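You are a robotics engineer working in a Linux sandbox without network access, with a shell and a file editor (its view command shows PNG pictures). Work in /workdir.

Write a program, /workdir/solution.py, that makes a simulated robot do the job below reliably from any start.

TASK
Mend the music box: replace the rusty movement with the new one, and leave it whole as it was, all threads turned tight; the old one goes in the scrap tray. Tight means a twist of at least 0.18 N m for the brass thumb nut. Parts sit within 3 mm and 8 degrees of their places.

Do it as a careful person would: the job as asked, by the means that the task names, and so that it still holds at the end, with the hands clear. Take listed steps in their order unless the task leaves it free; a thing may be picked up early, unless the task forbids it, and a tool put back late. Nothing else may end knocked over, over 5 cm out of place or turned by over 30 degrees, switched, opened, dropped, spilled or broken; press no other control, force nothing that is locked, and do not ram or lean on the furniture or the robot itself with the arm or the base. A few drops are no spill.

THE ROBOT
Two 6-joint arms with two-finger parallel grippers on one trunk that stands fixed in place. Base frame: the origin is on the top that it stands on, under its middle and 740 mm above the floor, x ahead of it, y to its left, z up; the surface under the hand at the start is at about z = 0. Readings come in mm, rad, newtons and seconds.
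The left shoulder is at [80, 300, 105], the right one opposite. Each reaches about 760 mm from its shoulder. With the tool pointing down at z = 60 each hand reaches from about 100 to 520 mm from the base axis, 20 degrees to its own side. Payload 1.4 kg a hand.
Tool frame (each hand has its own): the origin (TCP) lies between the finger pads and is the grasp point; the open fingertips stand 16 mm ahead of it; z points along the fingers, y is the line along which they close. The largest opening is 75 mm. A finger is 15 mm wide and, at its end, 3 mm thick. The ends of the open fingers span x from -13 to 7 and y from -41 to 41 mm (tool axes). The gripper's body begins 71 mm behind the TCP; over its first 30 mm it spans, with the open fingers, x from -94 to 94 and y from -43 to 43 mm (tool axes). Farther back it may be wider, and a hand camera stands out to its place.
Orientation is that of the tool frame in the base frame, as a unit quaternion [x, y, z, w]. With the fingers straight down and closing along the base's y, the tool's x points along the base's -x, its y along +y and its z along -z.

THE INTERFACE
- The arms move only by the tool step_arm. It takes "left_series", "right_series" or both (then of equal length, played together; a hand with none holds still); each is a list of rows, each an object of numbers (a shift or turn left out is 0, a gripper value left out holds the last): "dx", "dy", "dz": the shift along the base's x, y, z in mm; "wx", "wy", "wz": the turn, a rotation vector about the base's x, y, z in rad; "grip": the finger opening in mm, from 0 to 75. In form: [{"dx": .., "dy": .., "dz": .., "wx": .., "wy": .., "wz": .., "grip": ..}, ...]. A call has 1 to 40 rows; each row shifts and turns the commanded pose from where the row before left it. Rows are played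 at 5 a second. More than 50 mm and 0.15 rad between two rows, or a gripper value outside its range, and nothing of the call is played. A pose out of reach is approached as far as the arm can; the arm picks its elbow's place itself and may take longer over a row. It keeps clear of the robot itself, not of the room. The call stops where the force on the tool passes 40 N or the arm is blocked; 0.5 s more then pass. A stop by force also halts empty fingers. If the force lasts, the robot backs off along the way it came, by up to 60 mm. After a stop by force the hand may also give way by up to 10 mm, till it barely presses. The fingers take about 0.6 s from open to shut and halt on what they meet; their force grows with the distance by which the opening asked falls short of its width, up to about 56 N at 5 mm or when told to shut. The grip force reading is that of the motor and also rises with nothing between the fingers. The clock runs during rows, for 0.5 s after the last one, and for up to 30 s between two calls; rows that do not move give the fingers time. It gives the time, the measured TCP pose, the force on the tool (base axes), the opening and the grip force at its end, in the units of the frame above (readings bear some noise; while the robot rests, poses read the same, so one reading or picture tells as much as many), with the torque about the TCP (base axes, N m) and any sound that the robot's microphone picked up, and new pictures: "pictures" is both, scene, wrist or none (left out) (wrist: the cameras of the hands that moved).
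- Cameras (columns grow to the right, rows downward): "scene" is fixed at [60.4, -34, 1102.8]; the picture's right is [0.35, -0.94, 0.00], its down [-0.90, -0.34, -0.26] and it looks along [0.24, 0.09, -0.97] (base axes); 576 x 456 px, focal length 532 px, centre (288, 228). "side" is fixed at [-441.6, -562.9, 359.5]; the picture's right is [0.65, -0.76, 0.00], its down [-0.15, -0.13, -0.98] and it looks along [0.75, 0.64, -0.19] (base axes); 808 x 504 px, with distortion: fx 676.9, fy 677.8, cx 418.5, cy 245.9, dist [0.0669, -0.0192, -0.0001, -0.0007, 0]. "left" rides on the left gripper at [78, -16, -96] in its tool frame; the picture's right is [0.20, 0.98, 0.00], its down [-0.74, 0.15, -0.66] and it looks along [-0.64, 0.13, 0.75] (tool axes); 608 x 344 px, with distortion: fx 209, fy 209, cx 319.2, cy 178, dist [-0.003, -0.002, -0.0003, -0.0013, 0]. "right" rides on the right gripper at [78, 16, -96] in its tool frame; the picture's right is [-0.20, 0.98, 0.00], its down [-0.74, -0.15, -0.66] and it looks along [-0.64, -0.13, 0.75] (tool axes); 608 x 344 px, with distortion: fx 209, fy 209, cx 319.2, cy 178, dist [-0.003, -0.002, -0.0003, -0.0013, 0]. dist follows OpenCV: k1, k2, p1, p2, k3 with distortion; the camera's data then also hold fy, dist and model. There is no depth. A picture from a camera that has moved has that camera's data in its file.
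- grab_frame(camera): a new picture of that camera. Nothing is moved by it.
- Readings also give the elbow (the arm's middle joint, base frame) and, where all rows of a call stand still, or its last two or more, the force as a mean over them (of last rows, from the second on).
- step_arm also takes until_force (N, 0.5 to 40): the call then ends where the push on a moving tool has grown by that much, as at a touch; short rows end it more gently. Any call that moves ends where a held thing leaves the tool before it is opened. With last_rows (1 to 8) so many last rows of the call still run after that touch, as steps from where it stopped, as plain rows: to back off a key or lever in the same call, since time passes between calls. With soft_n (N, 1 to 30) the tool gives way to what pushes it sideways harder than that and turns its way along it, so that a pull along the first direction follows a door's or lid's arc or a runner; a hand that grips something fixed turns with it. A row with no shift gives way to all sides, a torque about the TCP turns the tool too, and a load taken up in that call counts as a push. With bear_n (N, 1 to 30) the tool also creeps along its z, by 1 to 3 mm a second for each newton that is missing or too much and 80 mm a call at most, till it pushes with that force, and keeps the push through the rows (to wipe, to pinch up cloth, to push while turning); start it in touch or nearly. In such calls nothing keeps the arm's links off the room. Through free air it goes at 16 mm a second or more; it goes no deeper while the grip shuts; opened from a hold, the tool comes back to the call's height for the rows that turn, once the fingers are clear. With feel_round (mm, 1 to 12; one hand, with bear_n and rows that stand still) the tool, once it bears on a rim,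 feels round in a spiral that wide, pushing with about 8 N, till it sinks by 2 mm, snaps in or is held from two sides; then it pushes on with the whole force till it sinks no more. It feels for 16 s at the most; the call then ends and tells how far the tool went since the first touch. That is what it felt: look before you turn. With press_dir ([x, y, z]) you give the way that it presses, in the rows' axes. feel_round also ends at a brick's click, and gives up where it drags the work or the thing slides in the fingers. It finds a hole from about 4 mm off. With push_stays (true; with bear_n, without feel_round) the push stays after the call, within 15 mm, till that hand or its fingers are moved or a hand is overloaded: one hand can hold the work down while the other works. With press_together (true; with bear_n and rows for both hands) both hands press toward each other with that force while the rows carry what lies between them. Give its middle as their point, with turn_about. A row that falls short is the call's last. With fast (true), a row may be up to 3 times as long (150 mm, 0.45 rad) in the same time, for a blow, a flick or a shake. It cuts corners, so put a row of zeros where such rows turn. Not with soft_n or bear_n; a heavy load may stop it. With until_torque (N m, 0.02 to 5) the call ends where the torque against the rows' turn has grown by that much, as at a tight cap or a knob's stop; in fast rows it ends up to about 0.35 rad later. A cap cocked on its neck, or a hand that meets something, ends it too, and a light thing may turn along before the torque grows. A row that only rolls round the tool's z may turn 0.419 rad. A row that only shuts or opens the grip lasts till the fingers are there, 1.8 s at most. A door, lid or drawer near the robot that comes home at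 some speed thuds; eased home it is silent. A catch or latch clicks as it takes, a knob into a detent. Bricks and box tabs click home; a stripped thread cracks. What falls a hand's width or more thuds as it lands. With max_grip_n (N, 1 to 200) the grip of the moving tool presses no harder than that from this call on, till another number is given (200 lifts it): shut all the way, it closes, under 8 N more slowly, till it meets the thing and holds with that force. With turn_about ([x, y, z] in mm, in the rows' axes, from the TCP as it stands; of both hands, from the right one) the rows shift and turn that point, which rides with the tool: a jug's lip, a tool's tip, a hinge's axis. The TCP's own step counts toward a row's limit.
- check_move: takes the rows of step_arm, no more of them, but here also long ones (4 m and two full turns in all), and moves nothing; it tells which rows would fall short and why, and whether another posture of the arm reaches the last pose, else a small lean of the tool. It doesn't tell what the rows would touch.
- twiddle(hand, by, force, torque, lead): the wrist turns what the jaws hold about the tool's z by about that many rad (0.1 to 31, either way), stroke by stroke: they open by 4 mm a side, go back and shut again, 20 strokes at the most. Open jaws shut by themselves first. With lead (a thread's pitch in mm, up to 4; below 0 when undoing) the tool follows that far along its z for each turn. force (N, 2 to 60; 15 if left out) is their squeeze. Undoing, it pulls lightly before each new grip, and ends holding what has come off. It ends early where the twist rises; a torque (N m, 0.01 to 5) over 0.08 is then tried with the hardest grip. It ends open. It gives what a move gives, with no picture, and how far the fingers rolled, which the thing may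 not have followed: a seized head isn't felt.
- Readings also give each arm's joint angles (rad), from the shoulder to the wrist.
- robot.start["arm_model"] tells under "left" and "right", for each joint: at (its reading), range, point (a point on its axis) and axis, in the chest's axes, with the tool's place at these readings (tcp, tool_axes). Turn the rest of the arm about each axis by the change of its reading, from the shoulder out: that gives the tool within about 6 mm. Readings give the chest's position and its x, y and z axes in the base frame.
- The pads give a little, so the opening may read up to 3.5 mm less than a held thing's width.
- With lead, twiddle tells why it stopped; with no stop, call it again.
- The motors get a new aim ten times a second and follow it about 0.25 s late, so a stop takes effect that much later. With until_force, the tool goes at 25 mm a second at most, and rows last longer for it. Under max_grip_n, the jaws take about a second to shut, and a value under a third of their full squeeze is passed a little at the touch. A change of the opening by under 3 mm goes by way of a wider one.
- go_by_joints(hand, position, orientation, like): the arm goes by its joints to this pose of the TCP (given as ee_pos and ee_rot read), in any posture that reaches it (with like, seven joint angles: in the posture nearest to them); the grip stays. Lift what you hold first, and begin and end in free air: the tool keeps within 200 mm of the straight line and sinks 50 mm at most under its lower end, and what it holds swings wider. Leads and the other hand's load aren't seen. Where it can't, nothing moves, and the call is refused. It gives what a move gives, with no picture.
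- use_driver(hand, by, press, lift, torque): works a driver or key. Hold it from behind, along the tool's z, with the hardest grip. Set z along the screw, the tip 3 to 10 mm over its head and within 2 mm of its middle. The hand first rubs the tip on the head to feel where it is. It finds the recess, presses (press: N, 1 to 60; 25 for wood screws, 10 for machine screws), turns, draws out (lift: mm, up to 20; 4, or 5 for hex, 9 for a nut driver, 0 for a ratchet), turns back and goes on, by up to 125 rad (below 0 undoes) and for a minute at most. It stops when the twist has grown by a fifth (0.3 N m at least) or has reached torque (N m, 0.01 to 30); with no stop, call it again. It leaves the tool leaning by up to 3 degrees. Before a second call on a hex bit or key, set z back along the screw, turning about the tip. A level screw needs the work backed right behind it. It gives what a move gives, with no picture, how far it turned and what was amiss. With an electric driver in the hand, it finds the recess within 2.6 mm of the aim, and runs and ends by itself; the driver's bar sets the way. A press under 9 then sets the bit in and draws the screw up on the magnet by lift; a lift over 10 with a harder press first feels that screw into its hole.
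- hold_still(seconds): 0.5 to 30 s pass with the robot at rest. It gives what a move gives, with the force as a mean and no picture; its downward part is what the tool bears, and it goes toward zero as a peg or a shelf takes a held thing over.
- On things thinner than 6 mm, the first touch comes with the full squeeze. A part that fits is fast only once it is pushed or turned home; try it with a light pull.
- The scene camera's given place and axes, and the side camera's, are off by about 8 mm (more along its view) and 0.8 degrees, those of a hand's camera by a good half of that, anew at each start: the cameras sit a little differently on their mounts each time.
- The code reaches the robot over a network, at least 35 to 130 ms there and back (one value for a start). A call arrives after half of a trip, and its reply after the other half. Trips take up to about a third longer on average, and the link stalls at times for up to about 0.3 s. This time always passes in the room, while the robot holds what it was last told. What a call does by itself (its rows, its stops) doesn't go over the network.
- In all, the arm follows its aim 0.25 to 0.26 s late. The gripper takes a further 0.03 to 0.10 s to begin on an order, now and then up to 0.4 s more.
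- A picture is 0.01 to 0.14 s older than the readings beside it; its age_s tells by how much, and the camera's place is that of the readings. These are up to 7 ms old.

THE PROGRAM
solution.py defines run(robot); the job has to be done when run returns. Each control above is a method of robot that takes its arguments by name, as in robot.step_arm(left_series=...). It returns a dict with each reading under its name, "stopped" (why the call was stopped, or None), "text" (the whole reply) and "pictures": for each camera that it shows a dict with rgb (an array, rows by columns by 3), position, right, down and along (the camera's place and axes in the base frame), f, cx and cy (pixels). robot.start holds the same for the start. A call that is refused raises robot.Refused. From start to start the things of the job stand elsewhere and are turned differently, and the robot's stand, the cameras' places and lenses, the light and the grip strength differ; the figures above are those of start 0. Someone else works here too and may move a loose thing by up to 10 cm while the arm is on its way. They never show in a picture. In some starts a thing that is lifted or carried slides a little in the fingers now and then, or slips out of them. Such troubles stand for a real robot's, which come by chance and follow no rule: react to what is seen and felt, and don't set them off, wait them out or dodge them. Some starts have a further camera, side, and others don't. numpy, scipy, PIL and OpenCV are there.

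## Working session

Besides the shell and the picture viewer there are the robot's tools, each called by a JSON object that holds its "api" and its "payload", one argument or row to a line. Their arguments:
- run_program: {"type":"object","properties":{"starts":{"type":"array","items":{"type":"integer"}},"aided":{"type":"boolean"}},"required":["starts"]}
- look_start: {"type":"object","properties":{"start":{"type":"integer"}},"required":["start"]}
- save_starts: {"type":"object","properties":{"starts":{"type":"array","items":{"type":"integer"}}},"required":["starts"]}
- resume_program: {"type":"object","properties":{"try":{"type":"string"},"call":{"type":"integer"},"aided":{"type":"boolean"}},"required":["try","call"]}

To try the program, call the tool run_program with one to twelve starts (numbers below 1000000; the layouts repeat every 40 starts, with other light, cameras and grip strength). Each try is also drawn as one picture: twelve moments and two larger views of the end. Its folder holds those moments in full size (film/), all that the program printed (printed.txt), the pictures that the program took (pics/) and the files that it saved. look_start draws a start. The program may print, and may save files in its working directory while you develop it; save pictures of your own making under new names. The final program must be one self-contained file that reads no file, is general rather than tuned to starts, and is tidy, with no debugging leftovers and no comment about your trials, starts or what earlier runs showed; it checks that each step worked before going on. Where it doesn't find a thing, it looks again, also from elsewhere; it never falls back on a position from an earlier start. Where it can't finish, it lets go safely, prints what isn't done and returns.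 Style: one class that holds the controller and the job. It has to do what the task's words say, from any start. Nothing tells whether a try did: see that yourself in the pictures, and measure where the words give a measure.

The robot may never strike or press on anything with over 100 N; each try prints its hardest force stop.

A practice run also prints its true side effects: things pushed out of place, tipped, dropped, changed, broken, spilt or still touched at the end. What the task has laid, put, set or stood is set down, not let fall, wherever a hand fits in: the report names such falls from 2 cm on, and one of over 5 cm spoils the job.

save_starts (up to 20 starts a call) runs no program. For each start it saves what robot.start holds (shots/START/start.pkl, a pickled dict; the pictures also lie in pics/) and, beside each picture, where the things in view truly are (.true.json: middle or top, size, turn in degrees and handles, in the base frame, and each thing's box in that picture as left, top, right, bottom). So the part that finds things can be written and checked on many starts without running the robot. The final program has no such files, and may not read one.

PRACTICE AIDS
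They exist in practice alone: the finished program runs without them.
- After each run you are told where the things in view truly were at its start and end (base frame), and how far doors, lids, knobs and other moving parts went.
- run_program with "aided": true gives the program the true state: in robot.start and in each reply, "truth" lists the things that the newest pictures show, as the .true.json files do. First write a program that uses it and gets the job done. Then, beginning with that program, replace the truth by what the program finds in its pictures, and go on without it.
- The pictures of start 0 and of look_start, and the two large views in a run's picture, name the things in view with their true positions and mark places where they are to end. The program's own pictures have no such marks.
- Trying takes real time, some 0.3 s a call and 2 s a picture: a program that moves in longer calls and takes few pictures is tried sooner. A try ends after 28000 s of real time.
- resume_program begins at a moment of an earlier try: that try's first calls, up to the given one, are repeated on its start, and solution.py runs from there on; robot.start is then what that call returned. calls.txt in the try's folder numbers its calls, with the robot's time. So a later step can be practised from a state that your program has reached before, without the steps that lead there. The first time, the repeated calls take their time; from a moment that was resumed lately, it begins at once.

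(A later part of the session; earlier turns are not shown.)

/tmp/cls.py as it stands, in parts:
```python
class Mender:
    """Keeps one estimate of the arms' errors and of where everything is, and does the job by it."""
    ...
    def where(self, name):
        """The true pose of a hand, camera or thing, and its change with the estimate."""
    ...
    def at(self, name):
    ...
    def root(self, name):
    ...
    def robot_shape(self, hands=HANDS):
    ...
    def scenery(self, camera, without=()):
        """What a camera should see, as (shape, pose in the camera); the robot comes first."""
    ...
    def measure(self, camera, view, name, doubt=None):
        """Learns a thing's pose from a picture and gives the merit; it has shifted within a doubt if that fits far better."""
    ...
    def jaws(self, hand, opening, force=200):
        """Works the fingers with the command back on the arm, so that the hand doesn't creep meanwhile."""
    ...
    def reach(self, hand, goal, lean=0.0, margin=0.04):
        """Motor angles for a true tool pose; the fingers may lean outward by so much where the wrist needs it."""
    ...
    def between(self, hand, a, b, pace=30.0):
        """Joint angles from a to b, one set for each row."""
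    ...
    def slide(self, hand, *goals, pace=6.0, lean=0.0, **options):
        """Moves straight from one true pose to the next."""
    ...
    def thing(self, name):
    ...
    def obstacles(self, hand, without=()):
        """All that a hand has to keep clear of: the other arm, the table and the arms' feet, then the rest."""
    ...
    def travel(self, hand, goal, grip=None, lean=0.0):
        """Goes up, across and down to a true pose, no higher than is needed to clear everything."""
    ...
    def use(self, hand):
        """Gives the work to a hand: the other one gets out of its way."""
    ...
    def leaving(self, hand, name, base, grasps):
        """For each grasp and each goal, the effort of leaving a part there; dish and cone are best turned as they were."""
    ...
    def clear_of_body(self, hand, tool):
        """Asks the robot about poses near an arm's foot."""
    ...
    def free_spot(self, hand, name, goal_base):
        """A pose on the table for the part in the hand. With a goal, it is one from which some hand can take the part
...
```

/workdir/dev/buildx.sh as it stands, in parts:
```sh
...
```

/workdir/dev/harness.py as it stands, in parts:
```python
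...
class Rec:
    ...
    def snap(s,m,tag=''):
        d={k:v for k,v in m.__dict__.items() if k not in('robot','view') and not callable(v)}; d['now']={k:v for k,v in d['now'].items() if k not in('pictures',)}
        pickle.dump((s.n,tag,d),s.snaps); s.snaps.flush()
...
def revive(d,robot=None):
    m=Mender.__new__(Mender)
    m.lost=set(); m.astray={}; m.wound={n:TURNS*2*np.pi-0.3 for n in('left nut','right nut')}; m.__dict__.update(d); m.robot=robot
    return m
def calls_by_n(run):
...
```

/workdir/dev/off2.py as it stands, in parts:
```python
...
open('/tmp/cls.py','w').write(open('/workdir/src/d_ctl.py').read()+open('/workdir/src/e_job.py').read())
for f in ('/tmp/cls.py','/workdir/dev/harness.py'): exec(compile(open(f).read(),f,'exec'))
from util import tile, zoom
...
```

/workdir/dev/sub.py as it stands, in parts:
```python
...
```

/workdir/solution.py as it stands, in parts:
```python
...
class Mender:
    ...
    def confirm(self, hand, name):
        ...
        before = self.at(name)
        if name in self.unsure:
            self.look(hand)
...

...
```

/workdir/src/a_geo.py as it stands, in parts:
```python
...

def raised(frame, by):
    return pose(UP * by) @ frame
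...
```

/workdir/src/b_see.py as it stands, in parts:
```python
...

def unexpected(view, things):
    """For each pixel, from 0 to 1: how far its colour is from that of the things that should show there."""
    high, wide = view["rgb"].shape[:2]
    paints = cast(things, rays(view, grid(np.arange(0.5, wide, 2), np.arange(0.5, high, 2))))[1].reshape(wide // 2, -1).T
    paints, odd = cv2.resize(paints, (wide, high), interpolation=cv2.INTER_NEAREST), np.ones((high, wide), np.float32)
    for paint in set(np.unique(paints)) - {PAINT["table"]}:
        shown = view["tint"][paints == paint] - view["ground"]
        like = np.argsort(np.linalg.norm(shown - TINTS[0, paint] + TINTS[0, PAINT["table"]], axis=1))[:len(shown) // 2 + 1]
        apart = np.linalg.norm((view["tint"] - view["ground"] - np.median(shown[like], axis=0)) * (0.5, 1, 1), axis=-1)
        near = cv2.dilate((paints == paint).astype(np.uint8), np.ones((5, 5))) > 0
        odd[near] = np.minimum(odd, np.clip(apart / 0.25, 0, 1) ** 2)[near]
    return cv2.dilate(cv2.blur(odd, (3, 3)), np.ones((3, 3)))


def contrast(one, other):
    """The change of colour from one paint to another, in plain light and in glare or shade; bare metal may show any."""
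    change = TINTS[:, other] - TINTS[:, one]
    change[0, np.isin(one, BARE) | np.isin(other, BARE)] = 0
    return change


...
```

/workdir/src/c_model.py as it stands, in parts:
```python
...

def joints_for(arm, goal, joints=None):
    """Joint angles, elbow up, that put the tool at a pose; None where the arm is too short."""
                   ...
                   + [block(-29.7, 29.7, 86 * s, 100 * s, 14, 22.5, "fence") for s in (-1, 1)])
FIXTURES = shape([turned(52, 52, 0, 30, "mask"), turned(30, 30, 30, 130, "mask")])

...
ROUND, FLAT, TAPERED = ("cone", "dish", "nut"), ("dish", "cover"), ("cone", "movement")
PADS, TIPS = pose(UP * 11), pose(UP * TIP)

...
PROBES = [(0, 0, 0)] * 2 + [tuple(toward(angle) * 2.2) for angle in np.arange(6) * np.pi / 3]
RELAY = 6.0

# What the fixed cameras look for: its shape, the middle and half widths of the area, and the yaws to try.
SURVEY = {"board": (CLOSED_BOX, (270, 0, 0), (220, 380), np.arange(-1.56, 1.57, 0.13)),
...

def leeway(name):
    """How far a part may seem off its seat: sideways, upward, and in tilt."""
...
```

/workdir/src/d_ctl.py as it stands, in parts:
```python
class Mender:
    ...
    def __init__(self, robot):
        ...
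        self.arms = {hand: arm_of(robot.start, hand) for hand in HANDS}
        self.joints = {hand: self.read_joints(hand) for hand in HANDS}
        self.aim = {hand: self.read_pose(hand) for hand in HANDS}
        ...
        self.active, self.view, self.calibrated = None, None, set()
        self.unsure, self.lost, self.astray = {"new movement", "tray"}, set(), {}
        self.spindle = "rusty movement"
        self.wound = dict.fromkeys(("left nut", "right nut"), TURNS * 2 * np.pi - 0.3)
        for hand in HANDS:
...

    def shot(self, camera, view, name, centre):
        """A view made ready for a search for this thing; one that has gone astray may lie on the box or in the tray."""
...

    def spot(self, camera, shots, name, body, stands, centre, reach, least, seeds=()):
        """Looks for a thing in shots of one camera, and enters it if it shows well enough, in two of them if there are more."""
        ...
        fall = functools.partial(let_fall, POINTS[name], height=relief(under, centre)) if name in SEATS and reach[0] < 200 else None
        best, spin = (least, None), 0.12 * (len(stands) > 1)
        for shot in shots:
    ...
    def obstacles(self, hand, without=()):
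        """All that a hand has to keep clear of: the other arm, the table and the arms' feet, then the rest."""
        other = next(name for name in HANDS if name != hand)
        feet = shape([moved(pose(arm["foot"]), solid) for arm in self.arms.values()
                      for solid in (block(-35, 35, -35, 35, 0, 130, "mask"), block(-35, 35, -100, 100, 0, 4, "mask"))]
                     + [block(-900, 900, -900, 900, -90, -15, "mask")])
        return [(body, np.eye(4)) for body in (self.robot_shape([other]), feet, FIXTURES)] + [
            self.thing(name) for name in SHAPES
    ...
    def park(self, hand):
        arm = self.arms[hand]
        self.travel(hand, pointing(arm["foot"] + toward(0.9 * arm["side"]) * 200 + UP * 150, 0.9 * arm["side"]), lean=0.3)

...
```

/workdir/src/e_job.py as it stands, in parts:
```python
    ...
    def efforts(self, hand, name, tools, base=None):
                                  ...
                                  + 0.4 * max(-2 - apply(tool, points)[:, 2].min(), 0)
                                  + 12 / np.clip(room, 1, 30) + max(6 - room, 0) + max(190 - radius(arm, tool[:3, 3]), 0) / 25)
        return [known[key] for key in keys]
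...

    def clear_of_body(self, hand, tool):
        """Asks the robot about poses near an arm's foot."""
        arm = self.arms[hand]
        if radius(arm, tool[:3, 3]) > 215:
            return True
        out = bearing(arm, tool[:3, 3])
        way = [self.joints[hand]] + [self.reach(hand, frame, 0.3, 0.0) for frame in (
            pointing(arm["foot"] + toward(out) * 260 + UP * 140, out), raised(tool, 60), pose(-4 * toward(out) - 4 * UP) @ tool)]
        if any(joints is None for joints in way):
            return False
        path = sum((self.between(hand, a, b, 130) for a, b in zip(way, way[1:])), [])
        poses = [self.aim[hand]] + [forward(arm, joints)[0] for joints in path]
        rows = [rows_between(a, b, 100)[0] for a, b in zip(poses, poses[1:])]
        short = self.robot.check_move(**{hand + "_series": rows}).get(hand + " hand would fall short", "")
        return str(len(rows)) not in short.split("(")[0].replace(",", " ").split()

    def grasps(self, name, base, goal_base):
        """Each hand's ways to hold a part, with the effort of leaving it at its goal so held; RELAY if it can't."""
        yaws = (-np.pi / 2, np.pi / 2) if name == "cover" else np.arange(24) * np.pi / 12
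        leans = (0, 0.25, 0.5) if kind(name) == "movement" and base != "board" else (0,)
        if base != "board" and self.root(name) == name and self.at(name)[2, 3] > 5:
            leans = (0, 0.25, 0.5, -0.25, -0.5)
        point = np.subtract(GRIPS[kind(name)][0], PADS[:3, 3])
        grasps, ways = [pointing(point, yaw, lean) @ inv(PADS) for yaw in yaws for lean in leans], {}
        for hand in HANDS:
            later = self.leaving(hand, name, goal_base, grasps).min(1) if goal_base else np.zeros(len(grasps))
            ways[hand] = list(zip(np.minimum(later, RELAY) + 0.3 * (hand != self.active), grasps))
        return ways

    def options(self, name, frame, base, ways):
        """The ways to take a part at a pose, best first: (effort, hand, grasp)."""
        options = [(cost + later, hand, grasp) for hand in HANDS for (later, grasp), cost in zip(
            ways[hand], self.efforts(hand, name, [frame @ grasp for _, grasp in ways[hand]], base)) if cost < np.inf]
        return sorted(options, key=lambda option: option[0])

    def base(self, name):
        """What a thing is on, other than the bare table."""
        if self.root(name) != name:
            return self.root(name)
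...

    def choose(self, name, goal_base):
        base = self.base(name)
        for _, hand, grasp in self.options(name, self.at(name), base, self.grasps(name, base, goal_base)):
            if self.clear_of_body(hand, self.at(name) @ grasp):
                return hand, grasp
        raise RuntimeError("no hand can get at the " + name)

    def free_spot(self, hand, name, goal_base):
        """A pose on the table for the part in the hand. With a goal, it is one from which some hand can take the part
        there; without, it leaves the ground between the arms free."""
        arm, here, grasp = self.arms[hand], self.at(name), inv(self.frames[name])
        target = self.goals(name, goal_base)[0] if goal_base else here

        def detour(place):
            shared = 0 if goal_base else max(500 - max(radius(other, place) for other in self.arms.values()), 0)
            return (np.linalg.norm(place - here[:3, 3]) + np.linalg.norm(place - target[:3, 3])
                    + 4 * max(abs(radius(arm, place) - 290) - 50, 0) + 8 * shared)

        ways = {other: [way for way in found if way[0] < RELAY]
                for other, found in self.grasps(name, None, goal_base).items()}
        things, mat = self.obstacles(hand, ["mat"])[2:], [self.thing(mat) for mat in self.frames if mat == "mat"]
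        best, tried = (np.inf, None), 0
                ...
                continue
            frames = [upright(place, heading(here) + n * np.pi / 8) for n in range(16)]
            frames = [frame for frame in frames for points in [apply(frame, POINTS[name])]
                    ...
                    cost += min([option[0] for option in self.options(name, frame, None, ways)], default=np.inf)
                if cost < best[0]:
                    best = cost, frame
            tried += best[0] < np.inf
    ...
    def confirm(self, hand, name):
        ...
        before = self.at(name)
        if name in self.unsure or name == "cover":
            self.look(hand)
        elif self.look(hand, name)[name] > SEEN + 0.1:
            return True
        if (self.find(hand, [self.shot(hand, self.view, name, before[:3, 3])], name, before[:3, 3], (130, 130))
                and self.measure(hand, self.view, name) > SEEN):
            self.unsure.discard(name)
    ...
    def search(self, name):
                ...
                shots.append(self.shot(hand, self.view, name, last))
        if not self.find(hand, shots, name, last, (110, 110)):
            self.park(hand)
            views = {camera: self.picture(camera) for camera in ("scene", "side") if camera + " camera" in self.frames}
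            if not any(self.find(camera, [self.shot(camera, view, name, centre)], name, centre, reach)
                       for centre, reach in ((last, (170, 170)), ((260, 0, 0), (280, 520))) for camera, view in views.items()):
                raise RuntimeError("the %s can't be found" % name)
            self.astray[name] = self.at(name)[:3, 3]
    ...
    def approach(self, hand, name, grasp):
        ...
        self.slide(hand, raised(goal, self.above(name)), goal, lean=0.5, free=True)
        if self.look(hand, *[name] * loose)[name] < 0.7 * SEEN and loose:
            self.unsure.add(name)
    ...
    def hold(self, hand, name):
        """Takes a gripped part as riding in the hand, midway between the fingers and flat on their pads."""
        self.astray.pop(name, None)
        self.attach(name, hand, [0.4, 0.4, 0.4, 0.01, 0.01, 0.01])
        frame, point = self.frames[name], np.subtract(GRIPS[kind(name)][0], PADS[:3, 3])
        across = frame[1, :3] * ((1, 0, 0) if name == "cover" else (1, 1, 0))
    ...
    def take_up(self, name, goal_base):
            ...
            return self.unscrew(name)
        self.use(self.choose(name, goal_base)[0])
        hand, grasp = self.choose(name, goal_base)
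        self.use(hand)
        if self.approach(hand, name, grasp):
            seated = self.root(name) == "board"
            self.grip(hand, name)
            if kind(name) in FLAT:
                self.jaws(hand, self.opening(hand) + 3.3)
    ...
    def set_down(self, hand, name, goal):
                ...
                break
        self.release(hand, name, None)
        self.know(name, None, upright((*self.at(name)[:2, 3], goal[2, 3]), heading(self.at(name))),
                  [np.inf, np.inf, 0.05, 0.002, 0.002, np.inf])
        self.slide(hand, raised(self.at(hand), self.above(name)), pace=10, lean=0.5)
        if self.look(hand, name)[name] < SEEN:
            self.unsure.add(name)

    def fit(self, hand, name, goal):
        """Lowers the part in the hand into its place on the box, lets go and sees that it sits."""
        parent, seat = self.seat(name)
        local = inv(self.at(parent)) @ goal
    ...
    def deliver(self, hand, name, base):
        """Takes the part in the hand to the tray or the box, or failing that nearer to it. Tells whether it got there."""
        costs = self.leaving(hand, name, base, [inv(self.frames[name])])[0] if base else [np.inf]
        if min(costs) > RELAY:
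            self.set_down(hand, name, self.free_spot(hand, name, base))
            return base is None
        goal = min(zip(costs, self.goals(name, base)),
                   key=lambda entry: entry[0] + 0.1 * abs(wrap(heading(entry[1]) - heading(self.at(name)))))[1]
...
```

```bash
cd /workdir; cat dev/dry.py
```

```text
exec(open('/workdir/dev/off2.py').read())
class Fake:
    Refused=KeyError
    def __init__(s,st):
        s.start=st; s.now={k:v for k,v in st.items() if k not in('pictures','arm_model')}; s.arms={h:arm_of(st,h) for h in HANDS}
        s.q={h:np.array(st[h+'_joint angles'])[JOINTS] for h in HANDS}; s.cmd={h:pose(st[h+'_ee_pos'],Rotation.from_quat(st[h+'_ee_rot']).as_matrix()) for h in HANDS}; s.log=[]; s.worst=(99,)
    def step_arm(s,**k):
        h='left' if 'left_series' in k else 'right'; path=[]
        for r in k[h+'_series']:
            c=s.cmd[h]; s.cmd[h]=pose(c[:3,3]+[r.get(a,0) for a in('dx','dy','dz')],turn([r.get(a,0) for a in('wx','wy','wz')])@c[:3,:3])
            s.q[h]=joints_for(s.arms[h],s.cmd[h],s.q[h]); path.append(s.q[h]); R=s.arms[h]['range']; assert min((s.q[h]-R[:,0]).min(),(R[:,1]-s.q[h]).min())>-0.01
            if 'grip' in r: s.now[h+'_grip_width']=r['grip']
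        m=s.m
        if s.watch:
            room=m.room(h,path,s.now[h+'_grip_width'])
            if room<s.worst[0] and s.label!='find the things': s.worst=(int(room),s.label,[k for k in m.frames if k in SHAPES and m.root(k)!=h and gap(apply(np.array([forward(m.arms[h],j+m.offset(h))[0] for j in path]),hand_points(s.now[h+'_grip_width'])),[m.thing(k)])<room+1])
        f=s.cmd[h]; q=np.zeros(7); q[JOINTS]=s.q[h]
        s.now=dict(s.now,**{h+'_ee_pos':f[:3,3],h+'_ee_rot':Rotation.from_matrix(f[:3,:3]).as_quat(),h+'_joint angles':q,'stopped':None,'text':'','t':s.now['t']+0.6+0.2*len(path),h+'_wrist_torque':[0,0,0.5]})
        return s.now
    def check_move(s,**k): return {}
class Dry(Mender):
    def look(s,h,*n): return {k:1.0 for k in SHAPES}
    def play(s,h,path,grip=None,rest=0,free=False,**k): return Mender.play(s,h,path,grip,rest,False,**k)
    def confirm(s,h,n): return True
    def calibrate(s,h):
        ok=[s.peek(h,s.at('board')[:3,3],sw,b,170) for sw,b in((0,130),(0.9,60),(-0.9,40))]; assert all(ok),ok; s.calibrated.add(h); s.state[SLOT[h]]=OFF
    def grip(s,h,n,f=None): s.robot.now[h+'_grip_width']=GRIPS[kind(n)][3]; s.robot.now[h+'_grip_force']=20; s.now=s.robot.now; s.robot.log.append(h[0].upper()) if s.robot.log[-1:]!=[h[0].upper()] else 0
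    def travel(s,h,goal,grip=None,lean=0.0):
        s.robot.watch=True; Mender.travel(s,h,goal,grip,lean); s.robot.watch=False
    def release(s,h,n,p):
        Mender.release(s,h,n,p)
        if p: s.frames[n][2,3]=s.seat(n)[1][2,3]+THREAD*(kind(n)=='nut')
        else: s.robot.log.append('%s(%d,%d)'%(n.split()[0][:3],*s.at(n)[:2,3]))
    def inspect(s,*a): pass
    def case_stands(s,*a): return True
    def search(s,n): raise KeyboardInterrupt('search '+n)
    def know(s,n,b,f,sp):
        if b is None: s.frames[n]=f
    def tighten(s,n):
        h,lo,hi=s.come_to(n,1); s.roll(h,n,hi,lo); s.frames[n]=s.seat(n)[1]; s.slide(h,raised(s.at(h),22),lean=0.5); s.robot.log.append('%s%.1f'%(h[0],hi-lo))
    def choose(s,n,gb):
        h,g=Mender.choose(s,n,gb); r=radius(s.arms[h],(s.at(n)@g)[:3,3]); l=np.pi-tilt(s.at(n)@g)
        if n=='new movement' and (r<190 or l>0.2): s.robot.log.append('[r%d l%.1f]'%(r,l))
        return h,g
    def prepare(s):
        T=s.T; P=lambda t,dy=0,z=0: upright(t['centre'][:2]+[z],np.radians(t['yaw']+dy))
        s.enter('board',None,P(T['music box case'],90),[0]*6); s.enter('case','board',CASE,[0]*6)
        for p in SEATS:
            if p!='new movement': s.enter(p,*s.seat(p),[0]*6)
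        for n,t,dy in(('tray','scrap tray',0),('mat','blue parts mat',0),('leaflet','leaflet',90),('new movement','new movement',0)): s.enter(n,None,P(T[t],dy,T[t]['foot_top_z'][0]),[0]*6)
        for h in HANDS: s.park(h); s.drag[h]*=0
OFF=np.array(eval(os.environ.get('OFF','[0]*6')),float)
for n in map(int,sys.argv[1:]):
    t0=time.time(); r=Fake(start_of(n)); m=r.m=Dry(r); m.T=truth_of(n); r.watch=False
    for h in HANDS: m.drag[h]*=0
    try:
        for r.label,step in m.steps(): step()
    except BaseException as e: print(n,'FAIL',r.label,repr(e)); traceback.print_exc() if not isinstance(e,(RuntimeError,KeyboardInterrupt)) else 0
    print(n,'t%d cpu%d'%(r.now['t'],time.time()-t0),r.worst,' '.join(r.log),flush=True)
```

```bash
cd /workdir; export OMP_NUM_THREADS=1 OPENBLAS_NUM_THREADS=1; cat > /tmp/s.py <<'E'
exec(open('/workdir/dev/off2.py').read())
class R: start=start_of(0)
m=Mender(R); arm=m.arms['right']
for r in (200,230,260,290):
  for b in (0.9,):
    j=m.reach('right',pointing(arm['foot']+toward(-b)*r+UP*150,-b),0.3); print(r,b,j,forward(arm,j)[2][2].round(),forward(arm,j)[0][:3,3].round())
L=[]
for s in sorted(int(d.split('/')[-1]) for d in glob.glob('/workdir/shots/*')):
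    T=truth_of(s); c=np.array(T['new movement']['centre'][:2]); rr=[np.hypot(c[0]-60,c[1]-y) for y in(300,-300)]
    L.append((min(rr),max(rr),np.hypot(*c),s,c,T['new movement']['foot_top_z'][0]))
for l in sorted(L,key=lambda l:l[0])[:22]: print('%d %d pole %d start %d'%l[:4],l[4],l[5],end=' | ')
print()
for l in sorted(L,key=lambda l:l[2])[:10]: print('%d %d pole %d start %d'%l[:4],l[4],l[5],end=' | ')
print(); a=np.array([l[4] for l in L]); print(len(L),a.min(0),a.max(0), max(l[0] for l in L))
E
python3 /tmp/s.py
```

```text
200 0.9 [-0.9  -0.1   1.82  1.42  1.57  0.  ] [  56. -294.  368.] [ 184. -457.  150.]
230 0.9 [-0.9   0.01  1.72  1.42  1.57  0.  ] [  74. -318.  369.] [ 203. -480.  150.]
260 0.9 [-0.9   0.12  1.59  1.42  1.57  0.  ] [  93. -341.  367.] [ 222. -504.  150.]
290 0.9 [-0.9   0.24  1.45  1.45  1.57  0.  ] [ 112. -365.  361.] [ 240. -527.  150.]
104 525 pole 255 start 30 [ 128. -221.] 0.0 | 104 525 pole 255 start 70 [ 128. -221.] 0.0 | 128 492 pole 225 start 17 [124. 188.] 0.0 | 128 492 pole 225 start 57 [124. 188.] 0.0 | 133 483 pole 215 start 14 [ 119. -180.] 5.0 | 133 483 pole 215 start 54 [ 119. -180.] 5.0 | 133 483 pole 215 start 94 [ 119. -180.] 5.0 | 150 460 pole 158 start 31 [   9. -158.] 0.0 | 150 460 pole 158 start 71 [   9. -158.] 0.0 | 153 633 pole 380 start 9 [ 213. -315.] 0.0 | 153 633 pole 380 start 89 [ 213. -315.] 0.0 | 157 600 pole 353 start 12 [ 216. -280.] 0.0 | 157 600 pole 353 start 92 [ 216. -280.] 0.0 | 157 447 pole 148 start 15 [  25. -146.] 5.0 | 164 502 pole 260 start 23 [ 181. -188.] 0.0 | 164 502 pole 260 start 63 [ 181. -188.] 0.0 | 165 447 pole 184 start 38 [116. 144.] 0.0 | 165 447 pole 184 start 78 [116. 144.] 0.0 | 168 444 pole 182 start 25 [116. 141.] 0.0 | 168 444 pole 182 start 65 [116. 141.] 0.0 | 171 430 pole 135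 start 10 [  39. -130.] 0.0 | 171 430 pole 135 start 90 [  39. -130.] 0.0 | 
226 375 pole 111 start 26 [ 83. -75.] 0.0 | 226 375 pole 111 start 66 [ 83. -75.] 0.0 | 203 397 pole 114 start 13 [ 60. -97.] 0.0 | 203 397 pole 114 start 93 [ 60. -97.] 0.0 | 281 330 pole 122 start 22 [120. -25.] 0.0 | 281 330 pole 122 start 62 [120. -25.] 0.0 | 270 344 pole 131 start 20 [126.  38.] 0.0 | 270 344 pole 131 start 60 [126.  38.] 0.0 | 172 431 pole 133 start 33 [  29. -130.] 0.0 | 172 431 pole 133 start 73 [  29. -130.] 0.0 | 
80 [   9. -315.] [398. 188.] 439.5509071768593
```

```bash
cd /workdir; export OMP_NUM_THREADS=1 OPENBLAS_NUM_THREADS=1; cat > /tmp/p.py <<'E'
exec(open('/workdir/dev/sub.py').read())
cut('b','def unexpected','def contrast','''def unexpected(view, things):
    """For each pixel, from 0 to 1: how far its colour is from that of these things, where they should show."""
    high, wide = view["rgb"].shape[:2]
    paints = cast(things, rays(view, grid(np.arange(0.5, wide, 2), np.arange(0.5, high, 2))))[1].reshape(-1, (high + 1) // 2).T
    paints, odd = cv2.resize(paints, (wide, high), interpolation=cv2.INTER_NEAREST), np.ones((high, wide), np.float32)
    tints = view["tint"] - view["ground"]

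    def near(region):
        return cv2.dilate(region.astype(np.uint8), np.ones((5, 5))) > 0

    for paint in np.unique(paints):
        shown = tints[paints == paint]
        like = np.argsort(np.linalg.norm(shown - TINTS[0, paint] + TINTS[0, PAINT["table"]], axis=1))[:len(shown) // 2 + 1]
        apart = np.linalg.norm((tints - np.median(shown[like], axis=0)) * (0.5, 1, 1), axis=-1)
        odd = np.where(near(paints == paint), np.minimum(odd, (apart / 0.25) ** 2), odd)
    odd = cv2.dilate(cv2.medianBlur(odd.astype(np.float32), 5), np.ones((3, 3)))
    return np.where(near(paints != PAINT["table"]), odd, 1)


''')
sub('c','''def leeway(name):''','''def least(name):
    """The merit from which a loose thing counts as seen; the cover fits in part even when it is shifted lengthwise."""
    return SEEN * (2 if name == "cover" else 1)


def leeway(name):''')
sub('d','''        self.joints = {hand: self.read_joints''','''        self.feet = shape([moved(pose(arm["foot"]), solid) for arm in self.arms.values()
                           for solid in (block(-35, 35, -35, 35, 0, 130, "mask"), block(-35, 35, -100, 100, 0, 4, "mask"))])
        self.joints = {hand: self.read_joints''',
'''set(), {}
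''','''set(), {}
        self.failed = []
''',
'''        feet = shape([moved(pose(arm["foot"]), solid) for arm in self.arms.values()
                      for solid in (block(-35, 35, -35, 35, 0, 130, "mask"), block(-35, 35, -100, 100, 0, 4, "mask"))]
                     + [block(-900, 900, -900, 900, -90, -15, "mask")])
        return [(body, np.eye(4)) for body in (self.robot_shape([other]), feet, FIXTURES)] + [''',
'''        return [(body, np.eye(4)) for body in (self.robot_shape([other]), self.feet, TABLE, FIXTURES)] + [''',
'the other arm, the table and the arms\' feet, then the rest.','the other arm, the arms\' feet and the table, then the rest.',
'* 200 + UP * 150','* 240 + UP * 150')
sub('c','FIXTURES = ','TABLE = shape([block(-900, 900, -900, 900, -90, -15, "mask")])\nFIXTURES = ')
sub('e','self.obstacles(hand, ["mat"])[2:]','self.obstacles(hand, ["mat"])[3:]')
cut('d','    def shot(self','        best, spin = ','''    def bearers(self, name):
        """What a part may have fallen on."""
        return [other for other in SHAPES if other in self.frames and name in self.astray and kind(other) not in (kind(name), "nut")
                and (self.root(other) == "board" or other in ("tray", "mat"))]

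    def shot(self, camera, view, name, centre):
        """A view made ready for a search for this thing."""
        frame, bearers = self.at(camera + " camera"), self.bearers(name)
        barred = self.scenery(camera, [name, "mat", *bearers]) + [(self.feet, inv(frame))] * (camera in HANDS)
        return ready(view, frame, np.multiply(centre, (1.0, 1, 0)), self.scenery(camera, [name]), barred,
                     self.scenery(camera, set(SHAPES) - set(bearers))[2:])

    def spot(self, camera, shots, name, body, stands, centre, reach, least, seeds=()):
        """Looks for a thing in shots of one camera, and enters it if it shows well enough, in two of them if there are more."""
        centre, under = np.multiply(centre, (1.0, 1, 0)), [self.thing(other) for other in {"mat", *self.bearers(name)} & set(self.frames)]
        fall = functools.partial(let_fall, POINTS[name], height=relief(under, centre)) if name in SEATS and max(reach) < 300 else None
''')

cut('e','    def clear_of_body','    def options','''    def clear_of_body(self, hand, tool):
        """Asks the robot whether it would let a hand come to a pose near an arm's foot or the pole between them."""
        arm, place = self.arms[hand], tool[:3, 3]
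        nearest = min(self.arms.values(), key=lambda each: radius(each, place))
        if radius(nearest, place) > (215 if nearest is arm else 270) and np.hypot(*place[:2]) > 200:
            return True
        out, closer = bearing(arm, place), pose(-(4 if nearest is arm else 12) * toward(bearing(nearest, place)))
        way = [self.joints[hand]] + [self.reach(hand, frame, 0.3, 0.0) for frame in (
            pointing(arm["foot"] + toward(out) * 260 + UP * 140, out), raised(closer @ tool, 60), raised(closer @ tool, -4))]
        if any(joints is None for joints in way):
            return False
        path = sum((self.between(hand, a, b, 130) for a, b in zip(way, way[1:])), [])
        poses = [self.aim[hand]] + [forward(arm, joints)[0] for joints in path]
        rows = [rows_between(a, b, 100)[0] for a, b in zip(poses, poses[1:])]
        short = self.robot.check_move(**{hand + "_series": rows}).get(hand + " hand would fall short", "")
        return not {str(len(rows) - 1), str(len(rows))} & set(short.split("(")[0].replace(",", " ").split())

    def grasps(self, name, frame, base, goal_base):
        """Each hand's ways to hold a part that is at this pose, with the effort of leaving it at its goal so held, which is
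        RELAY if it can't. A toppled part is held from its top's side, so that it can be stood up."""
        yaws = np.array([-np.pi / 2, np.pi / 2] if name == "cover" else np.arange(24) * np.pi / 12)
        leans = (0, 0.25, 0.5) if kind(name) == "movement" and base != "board" else (0,)
        toppled = tilt(frame) > TOPPLED and name != "cover"
        if toppled:
            yaws, leans = yaws + np.arctan2(frame[2, 1], frame[2, 0]), np.outer((1, -1), tilt(frame) - np.arange(0.8, 0, -0.15)).ravel()
        elif base != "board" and frame[2, 3] > 5:
            leans = (0, 0.25, 0.5, -0.25, -0.5)
        point = np.subtract(GRIPS[kind(name)][0], PADS[:3, 3])
        grasps, ways = [pointing(point, yaw, lean) @ inv(PADS) for yaw in yaws for lean in leans], {}
        grasps = [grasp for grasp in grasps if not toppled or abs((frame @ grasp)[2, 1]) < 0.2
                  and LEANS[0] - 0.1 < lean_of(frame @ grasp) < LEANS[1] + 0.1]
        for hand in HANDS:
            later = ([12 * abs(overlean(grasp)) for grasp in grasps] if toppled else np.zeros(len(grasps)) if not goal_base
                     else np.minimum(self.leaving(hand, name, goal_base, grasps).min(1), RELAY))
            ways[hand] = list(zip(np.add(later, 0.3 * (hand != self.active)), grasps))
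        return ways

''')
cut('e','    def choose(self','    def free_spot','''    def choose(self, name, goal_base):
        """Gives the work to the hand that suits a part best, and gives it and its grasp. Ways that have failed count less."""
        def effort(option):
            return option[0] + sum(0.3 + 4 * (np.linalg.norm(turn_of(frame @ option[2] @ inv(tool))) < 0.3)
                                   for hand, tool in self.failed if hand == option[1])

        for _ in range(6):
            frame, base, active = self.at(name), self.base(name), self.active
            for _, hand, grasp in sorted(self.options(name, frame, base, self.grasps(name, frame, base, goal_base)), key=effort):
                self.use(hand)
                if hand != active:
                    break
                if self.clear_of_body(hand, frame @ grasp):
                    return hand, grasp
                self.failed.append((hand, frame @ grasp))
        raise RuntimeError("no hand can get at the " + name)

''')
sub('e','''        """The ways to take a part at a pose, best first: (effort, hand, grasp)."""
        options = [(cost''','''        """The ways to take a part at a pose: (effort, hand, grasp)."""
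        return [(cost''','''        return sorted(options, key=lambda option: option[0])
''','',
'''there; without, it leaves the ground between the arms free."""
        arm, here, grasp = self.arms[hand], self.at(name), inv(self.frames[name])
''','''there; without, it leaves the ground between the arms free. It is as nearly upright as the hand can lean."""
        arm, here, grasp = self.arms[hand], self.at(name), inv(self.frames[name])
        stand = grounded(POINTS[name], pose(axes=turn(grasp[:3, 1] * overlean(grasp))))
''','self.grasps(name, None, goal_base).items()','self.grasps(name, np.eye(4), None, goal_base).items()',
'[upright(place, heading(here) + n * np.pi / 8) for n','[upright(place, heading(here) + n * np.pi / 8) @ stand for n',
'''        self.use(self.choose(name, goal_base)[0])
        hand, grasp = self.choose(name, goal_base)
        self.use(hand)
        if self.approach(hand, name, grasp):
            seated''','''        hand, grasp = self.choose(name, goal_base)
        self.failed.append((hand, self.at(name) @ grasp))
        if not self.approach(hand, name, grasp):
            self.failed.pop()
        else:
            seated''',
'''        self.astray.pop(name, None)
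''','''        self.astray.pop(name, None)
        self.failed = []
''',
'''        self.release(hand, name, None)
        self.know(name, None, upright((*self.at(name)[:2, 3], goal[2, 3]), heading(self.at(name))),
                  [np.inf, np.inf, 0.05, 0.002, 0.002, np.inf])
        self.slide(hand, raised(self.at(hand), self.above(name)), pace=10, lean=0.5)
        if self.look(hand, name)[name] < SEEN:
            self.unsure.add(name)
''','''        self.release(hand, name, None)
        if tilt(goal) > 0.1:
            self.lost.add(name)
        else:
            self.know(name, None, upright((*self.at(name)[:2, 3], goal[2, 3]), heading(self.at(name))),
                      [np.inf, np.inf, 0.05, 0.002, 0.002, np.inf])
        self.slide(hand, raised(self.at(hand), self.above(name)), pace=10, lean=0.5)
        if self.look(hand, name)[name] < least(name):
            self.unsure.add(name)
''',
'''        costs = self.leaving(hand, name, base, [inv(self.frames[name])])[0] if base else [np.inf]
        if min(costs) > RELAY:
            self.set_down(hand, name, self.free_spot(hand, name, base))
            return base is None
''','''        grasp = inv(self.frames[name])
        costs = self.leaving(hand, name, base, [grasp])[0] if base and abs(lean_of(grasp)) < 0.6 else [np.inf]
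        if min(costs) > RELAY:
            self.set_down(hand, name, self.free_spot(hand, name, base))
            return base is None and name not in self.lost
''',
'''        stand = grounded(POINTS[name], pose(axes=turn(grasp[:3, 1] * overlean(grasp))))
''','''        stand = grounded(POINTS[name], pose(axes=turn(grasp[:3, 1] * overlean(grasp))))
        goal_base = None if overlean(grasp) else goal_base
''',
'''if name in self.unsure or name == "cover":''','if name in self.unsure:','[name] > SEEN + 0.1:','[name] > least(name) + 0.1:',
'self.measure(hand, self.view, name) > SEEN)','self.measure(hand, self.view, name) > least(name))',
'[name] < 0.7 * SEEN and loose','[name] < 0.7 * least(name) and loose',
'''        if not self.find(hand, shots, name, last, (110, 110)):''','''        if not any(self.find(hand, shots, name, last, (reach, reach)) for reach in (110, 260)):''',
'''            if not any(self.find(camera, [self.shot(camera, view, name, centre)], name, centre, reach)
                       for centre, reach in ((last, (170, 170)), ((260, 0, 0), (280, 520))) for camera, view in views.items()):
''','''            if not any(self.find(camera, [self.shot(camera, view, name, MIDDLE)], name, MIDDLE, (280, 520)) for camera, view in views.items()):
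''')
sub('c','RELAY = 6.0\n','RELAY = 6.0\nMIDDLE = (260, 0, 0)\n','PADS, TIPS =','LEANS = (-0.5, 0.78)\nPADS, TIPS =','''def least(name):''','''def overlean(grasp):
    """By how much a grasp leans more than the hand can when it is down at the table."""
    return lean_of(grasp) - np.clip(lean_of(grasp), *LEANS)


def least(name):''')
sub('a','''def raised(frame''','''def lean_of(tool):
    return np.arctan2(-tool[2, 0], -tool[2, 2])


def raised(frame''')
sub('d','reach, least, seeds=()):','reach, enough, seeds=()):','best, spin = (least, None)','best, spin = (enough, None)')
E
python3 /tmp/p.py; sed -i 's/m.astray={};/m.astray={}; m.failed=[];/' dev/harness.py; python3 - <<'E'
s=open('/workdir/dev/harness.py').read()
s=s.replace("m.__dict__.update(d); m.robot=robot","m.__dict__.update(d); m.robot=robot\n    m.feet=shape([moved(pose(arm['foot']),solid) for arm in m.arms.values() for solid in (block(-35,35,-35,35,0,130,'mask'),block(-35,35,-100,100,0,4,'mask'))])")
s=s.replace("k not in('robot','view')","k not in('robot','view','feet')")
open('/workdir/dev/harness.py','w').write(s)
E
cat > /tmp/s.py <<'E'
exec(open('/workdir/dev/fo.py').read())
m,sh=offline('024_start46',[460,462,464],'dish')
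m,sh=offline('024_start46',[466],'dish',centre=np.array([280,320,0.]),reach=170)
m,sh=offline('024_start47',[322],'cover',centre=np.array([328,100,0.]))
m,sh=offline('020_start3',[171],'right nut')
E
python3 /tmp/s.py; python3 dev/dry.py 14 30 31 0 | cut -c1-250
```

```text
024_start46 [460, 462, 464] dish True None [280. 322.   0.] yaw -63 tilt 0 merit 0.54 cpu 5
      0.65 [279 320   0] 0; 0.47 [286 307  -3] 16; 0.45 [272 337   0] 0; 0.42 [280 295  -1] 33;
024_start46 [466] dish True None [313. 148.  49.] yaw -84 tilt 77 merit 0.20 cpu 2
      0.41 [313 148  49] 77; 0.38 [369 165  51] 70; 0.36 [371 165  39] 65; 0.34 [304 141  27] 65;
024_start47 [322] cover True None [335. 142.  35.] yaw -7 tilt 32 merit 0.73 cpu 14
      0.63 [335 142  35] 32; 0.55 [330 137  49] 41; 0.45 [331 123  33] 29; 0.45 [368 112  39] 57;
020_start3 [171] right nut True None [344.   8.  67.] yaw 6 tilt 24 merit 0.47 cpu 6
      0.72 [337  19  69] 71; 0.72 [346   4  70] 110; 0.72 [366  -6  30] 95; 0.71 [344   8  67] 24;
14 t528 cpu8 (10, 'take off the left nut', ['dish']) L con(309,250) L dis(309,324) L lef(284,399) L rig(359,399) L cov(234,474) R rus(391,-166) L l3.6 L l3.6 L
30 t500 cpu8 (11, 'take off the left nut', ['dish']) R con(309,-349) R dis(384,-349) L lef(284,150) R rig(409,-100) R cov(259,-424) R rus(367,-222) [r112 l0.0] R r3.6 L l3.6 R
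31 t536 cpu9 (10, 'take off the left nut', ['dish']) L con(284,250) L dis(284,324) L lef(284,424) L rig(234,474) L cov(309,524) R rus(333,-140) L l3.6 L l3.6 L
0 t541 cpu7 (8, 'fit the cone', ['new movement']) L con(334,349) L dis(334,424) L lef(409,349) L rig(259,449) L cov(309,524) L rus(320,-103) L l3.6 L l3.6 L
```

```bash
cd /workdir; export OMP_NUM_THREADS=1 OPENBLAS_NUM_THREADS=1; cat > /tmp/p.py <<'E'
exec(open('/workdir/dev/sub.py').read())
sub('d','frame, bearers = self.at(camera + " camera"), self.bearers(name)','frame, bearers = self.at(camera + " camera"), self.bearers(name) * (camera in HANDS)')
E
python3 /tmp/p.py; cat > /tmp/s.py <<'E'
exec(open('/workdir/dev/fo.py').read())
_h=hunt
def hunt(*a):
    r=_h(*a); print([(*f[:3,3].round().astype(int).tolist(),int(np.degrees(tilt(f)))) for f in r[:12]]); return r
m,sh=offline('024_start46',[460],'dish'); print(m.at('dish'), m.bearers('dish'))
E
python3 /tmp/s.py; grep -a "STEP [789] " runs/024_start{3,50,53,55}/trace.txt | cut -c1-80
```

```text
[(278, 323, 0, 0), (244, 339, 0, 0), (252, 360, 0, 0), (295, 274, 6, 15), (298, 279, -1, 0), (286, 219, 27, 20), (322, 293, 0, 0), (244, 360, 0, 0), (286, 217, 29, 20), (310, 209, 40, 65), (319, 286, -1, 0), (313, 210, 40, 63)]
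024_start46 [460] dish True None [280. 322.  -0.] yaw -90 tilt 0 merit 0.35 cpu 1
      0.60 [280 322   0] 0; 0.39 [260 337   0] 0; 0.34 [296 295  -1] 0; 0.34 [302 196  37] 49;
[[ -0.     1.     0.   279.51]
 [ -1.    -0.    -0.   321.78]
 [ -0.    -0.     1.    -0.  ]
 [  0.     0.     0.     1.  ]] ['board', 'case', 'new movement', 'cover', 'tray', 'mat']
runs/024_start3/trace.txt:    STEP 7 fit the new movement call 213 t 442.3 real 
runs/024_start3/trace.txt:    STEP 8 fit the cover call 244 t 503.2 real 762 cpu
runs/024_start3/trace.txt:    STEP 9 fit the right nut call 281 t 568.3 real 849
runs/024_start50/trace.txt:    STEP 7 fit the new movement call 217 t 477.4 real
runs/024_start50/trace.txt:    STEP 8 fit the cover call 245 t 532.7 real 796 cp
runs/024_start50/trace.txt:    STEP 9 fit the right nut call 275 t 581.0 real 86
runs/024_start53/trace.txt:    STEP 7 fit the new movement call 218 t 467.0 real
runs/024_start53/trace.txt:    STEP 8 fit the cover call 251 t 530.2 real 770 cp
runs/024_start53/trace.txt:    STEP 9 fit the right nut call 285 t 589.9 real 84
runs/024_start55/trace.txt:    STEP 7 fit the new movement call 214 t 450.2 real
runs/024_start55/trace.txt:    STEP 8 fit the cover call 245 t 513.8 real 769 cp
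runs/024_start55/trace.txt:    STEP 9 fit the right nut call 276 t 564.5 real 84
```

```bash
cd /workdir; cat > dev/dx.py <<'E'
def resumed(robot,run,call):
    n,tag,d=[s for s in read_snaps(run) if s[0]==call and s[1].startswith('step')][-1]; robot=Rec(robot,n0=n); return robot,revive(d,robot)
def tr(m,name):
    return [(t['centre'],t['yaw'],t.get('tilt'),t['foot_top_z'][0]) for t in m.robot.truth if t['name']==TN.get(name,'brass thumb nut' if 'nut' in name else name)]
def drop(m,name,place,lean,yaw=0.0):
    """Takes a part up and lets it fall from a pose of the hand."""
    for _ in range(6):
        if m.root(name) in HANDS: break
        try: m.search(name) if name in m.lost else m.take_up(name,None)
        except RuntimeError as e: print('take',e); m.lost.add(name)
    h=m.root(name); p=np.array(place,float)
    m.travel(h,pointing(p,bearing(m.arms[h],p)+yaw,lean),lean=0.3); m.jaws(h,75); m.robot.say('DROPPED',name,place,lean)
def trial(m,name,place,lean,yaw=0.0,base=None):
    try:
        drop(m,name,place,lean,yaw); t=m.now['t']; c=time.process_time()
        m.bring(name,base); m.look(m.active)
        m.robot.say('RESULT',name,tr(m,name),'t %.0f cpu %.0f'%(m.now['t']-t,time.process_time()-c)); return True
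    except Exception: m.robot.say('RESULT FAILED',name,tr(m,name),traceback.format_exc()); return False
E
cat > /tmp/x.py <<'E'
def run(robot):
    robot,m=resumed(robot,'024_start3',213)
    for name,place,lean in (('cone',(200,250,70),0.9),('cone',(220,230,110),0.5),('left nut',(220,230,70),0.9),('left nut',(220,230,130),0.7),('left nut',(220,230,140),0.2)):
        if not trial(m,name,place,lean): break
E
python3 - <<'E'
exec(open('/workdir/dev/off2.py').read())
m=revive([s for s in read_snaps('024_start3') if s[0]==213][-1][2])
print({n:m.at(n)[:2,3].round().tolist() for n in SHAPES if m.root(n)==n},m.active)
E
cat dev/dx.py /tmp/x.py > /tmp/x2.py; dev/buildx.sh /tmp/x2.py
```

```text
{'board': [341.0, 73.0], 'rusty movement': [412.0, -142.0], 'new movement': [180.0, -54.0], 'cover': [338.0, 396.0], 'left nut': [336.0, 321.0], 'right nut': [233.0, 172.0], 'dish': [409.0, 243.0], 'cone': [333.0, 245.0], 'tray': [411.0, -141.0], 'mat': [290.0, -138.0], 'leaflet': [635.0, 139.0]} right
```

```bash
cd /workdir; sed -i 's/(200,250,70)/(260,290,70)/; s/(220,230,/(260,290,/g' /tmp/x.py; cat dev/dx.py /tmp/x.py > /tmp/x2.py; dev/buildx.sh /tmp/x2.py
```

```text
(no output)
```

{"api": "resume_program", "payload": {
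  "try": "024_start3",
  "call": 213,
  "aided": true
}}

```text
start 3: the program ran to its end; ended at 463 s after 9 calls; force stops 0; side effects: music cone is still touched; picture: runs/027_start3/film.png
truly, at the start (base frame, mm): new movement middle [180.0, -48.0, 37.0], turned 19.0 degrees; pale wooden cover middle [340.0, 80.0, 58.0], turned -90.0 degrees; silver ring dish middle [340.0, 80.0, 70.0], turned -90.0 degrees; pink ring cone middle [340.0, 80.0, 103.0], turned -90.0 degrees; brass thumb nut middle [340.0, 147.0, 69.0], turned -90.0 degrees; brass thumb nut middle [340.0, 13.0, 69.0], turned -90.0 degrees; music scrap top [414.0, -133.0, 4.0], turned -90.0 degrees; scrap tray middle [414.0, -133.0, 11.0], turned -90.0 degrees; blue parts mat middle [290.0, -130.0, 3.0], turned -90.0 degrees; music box case middle [340.0, 80.0, 44.0], turned -90.0 degrees; leaflet middle [631.0, 148.0, 133.0], turned -91.0 degrees
truly, at the end (base frame, mm): new movement middle [180.0, -48.0, 37.0], turned 19.0 degrees; pale wooden cover middle [330.0, 400.0, 4.0], turned 0.0 degrees; silver ring dish middle [404.0, 250.0, 6.0], turned -113.0 degrees; pink ring cone middle [264.0, 285.0, 95.0], turned -83.0 degrees; brass thumb nut middle [330.0, 326.0, 7.0], turned -33.0 degrees; brass thumb nut middle [231.0, 176.0, 7.0], turned -103.0 degrees; rusty movement middle [415.0, -135.0, 41.0], turned -91.0 degrees; music scrap top [414.0, -133.0, 4.0], turned -90.0 degrees; music box case middle [340.0, 80.0, 44.0], turned -90.0 degrees; leaflet middle [631.0, 148.0, 133.0], turned -91.0 degrees; blue parts mat middle [290.0, -130.0, 3.0], turned -90.0 degrees; scrap tray middle [414.0, -133.0, 11.0], turned -90.0 degrees
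```

```bash
cd /workdir; tail -22 runs/027_start3/trace.txt | cut -c1-260
```

```text
    truth cone [([329.0, 251.0, 28.0], -90.0, 0, 0.0)] est [333.2 245.1  -0. ] -91 board [340.8  73.3]
    settled [1.25 1.44 0.4 ]
219 step_arm {'left_series': 2, 'max_grip_n': 20} t 458.2 [328.4, 251.8, 18.2] F [-1.5, 0.1, 0.6] T [0.02, 0.0, 0.0] g 23.0 18.3 
220 step_arm {'left_series': 5} t 459.8 [327.9, 252.2, 36.1] F [0.1, 0.0, -2.1] T [0.01, -0.03, 0.0] g 23.0 18.7 
221 grab_frame {'camera': 'left'}
    look board 0.37 case 0.21 cone 0.73 | tool [-13.  172.   36.4] held [-11.6 171.9  18.5] in hand [-1.6  0.1 17.9] tilt 0.2
    truth cone [([329.0, 251.0, 45.0], -90.0, 0, 18.0)] est [332.9 245.5  17.8] -91 board [340.8  73.3]
222 step_arm {'left_series': 17} t 463.4 [269.5, 284.7, 85.1] F [1.9, 1.2, 1.4] T [-0.01, 0.04, -0.06] g 23.0 18.9  left hand out of reach, approached as far as the arm can: row 12 (row 12: the arm would meet the robot's body; short by 4.0 mm and 0.035 rad)
    RESULT FAILED cone [([264.0, 285.0, 95.0], -83.0, 34, 64.0)] Traceback (most recent call last):
  File "solution.py", line 1828, in trial
    drop(m,name,place,lean,yaw); t=m.now['t']; c=time.process_time()
    ~~~~^^^^^^^^^^^^^^^^^^^^^^^
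  File "solution.py", line 1825, in drop
    m.travel(h,pointing(p,bearing(m.arms[h],p)+yaw,lean),lean=0.3); m.jaws(h,75); m.robot.say('DROPPED',name,place,lean)
    ~~~~~~~~^^^^^^^^^^^^^^^^^^^^^^^^^^^^^^^^^^^^^^^^^^^^^^^^^^^^^^
  File "solution.py", line 1091, in travel
    self.play(hand, up + up[-1:] + across + across[-1:] * bool(down) + down, grip=grip, rest=1, free=True)
    ~~~~~~~~~^^^^^^^^^^^^^^^^^^^^^^^^^^^^^^^^^^^^^^^^^^^^^^^^^^^^^^^^^^^^^^^^^^^^^^^^^^^^^^^^^^^^^^^^^^^^^
  File "solution.py", line 980, in play
    raise RuntimeError("a move ended early: %s" % (reply["stopped"] or "out of reach"))
RuntimeError: a move ended early: out of reach
```

```bash
cd /workdir; cat > /tmp/p.py <<'E'
exec(open('/workdir/dev/sub.py').read())
sub('e','''        arm, place = self.arms[hand], tool[:3, 3]
        nearest = min(self.arms.values(), key=lambda each: radius(each, place))
        if radius(nearest, place) > (215 if nearest is arm else 270) and np.hypot(*place[:2]) > 200:
''','''        arm, place = self.arms[hand], tool[:3, 3]
        nearest = min(self.arms.values(), key=lambda each: radius(each, place))
        if inmost(nearest, tool) > (215 if nearest is arm else 270) and np.hypot(*place[:2]) > 200:
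''','max(190 - radius(arm, tool[:3, 3]), 0) / 25','max(190 - inmost(arm, tool), 0) / 25',
'''                if cost < best[0]:
                    best = cost, frame''','''                if cost < best[0] and self.clear_of_body(hand, frame @ grasp):
                    best = cost, frame''')
sub('c','''def joints_for(''','''def inmost(arm, tool):
    """How near a hand comes to an arm's foot, with its fingers or, if it leans, with its wrist."""
    return min(radius(arm, place) for place in apply(tool, [(0, 0, 0), (0, 0, -200)]))


def joints_for(''')
E
python3 /tmp/p.py; sed -i 's/(260,290,/(430,320,/g' /tmp/x.py; cat dev/dx.py /tmp/x.py > /tmp/x2.py; dev/buildx.sh /tmp/x2.py
```

```text
(no output)
```

{"api": "resume_program", "payload": {
  "try": "024_start3",
  "call": 213,
  "aided": true
}}

```text
start 3: the program ran to its end; ended at 888 s after 186 calls; force stops 0; side effects: none; picture: runs/028_start3/film.png
truly, at the start (base frame, mm): new movement middle [180.0, -48.0, 37.0], turned 19.0 degrees; pale wooden cover middle [340.0, 80.0, 58.0], turned -90.0 degrees; silver ring dish middle [340.0, 80.0, 70.0], turned -90.0 degrees; pink ring cone middle [340.0, 80.0, 103.0], turned -90.0 degrees; brass thumb nut middle [340.0, 147.0, 69.0], turned -90.0 degrees; brass thumb nut middle [340.0, 13.0, 69.0], turned -90.0 degrees; music scrap top [414.0, -133.0, 4.0], turned -90.0 degrees; scrap tray middle [414.0, -133.0, 11.0], turned -90.0 degrees; blue parts mat middle [290.0, -130.0, 3.0], turned -90.0 degrees; music box case middle [340.0, 80.0, 44.0], turned -90.0 degrees; leaflet middle [631.0, 148.0, 133.0], turned -91.0 degrees
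truly, at the end (base frame, mm): new movement middle [180.0, -48.0, 37.0], turned 19.0 degrees; pale wooden cover middle [330.0, 400.0, 4.0], turned 0.0 degrees; silver ring dish middle [404.0, 250.0, 6.0], turned -113.0 degrees; pink ring cone middle [305.0, 255.0, 28.0], turned -76.0 degrees; brass thumb nut middle [348.0, 480.0, 7.0], turned 140.0 degrees; brass thumb nut middle [231.0, 176.0, 7.0], turned -103.0 degrees; rusty movement middle [415.0, -135.0, 41.0], turned -91.0 degrees; music scrap top [414.0, -133.0, 4.0], turned -90.0 degrees; blue parts mat middle [290.0, -130.0, 3.0], turned -90.0 degrees; music box case middle [340.0, 80.0, 44.0], turned -90.0 degrees; scrap tray middle [414.0, -133.0, 11.0], turned -90.0 degrees; leaflet middle [631.0, 148.0, 133.0], turned -91.0 degrees
```

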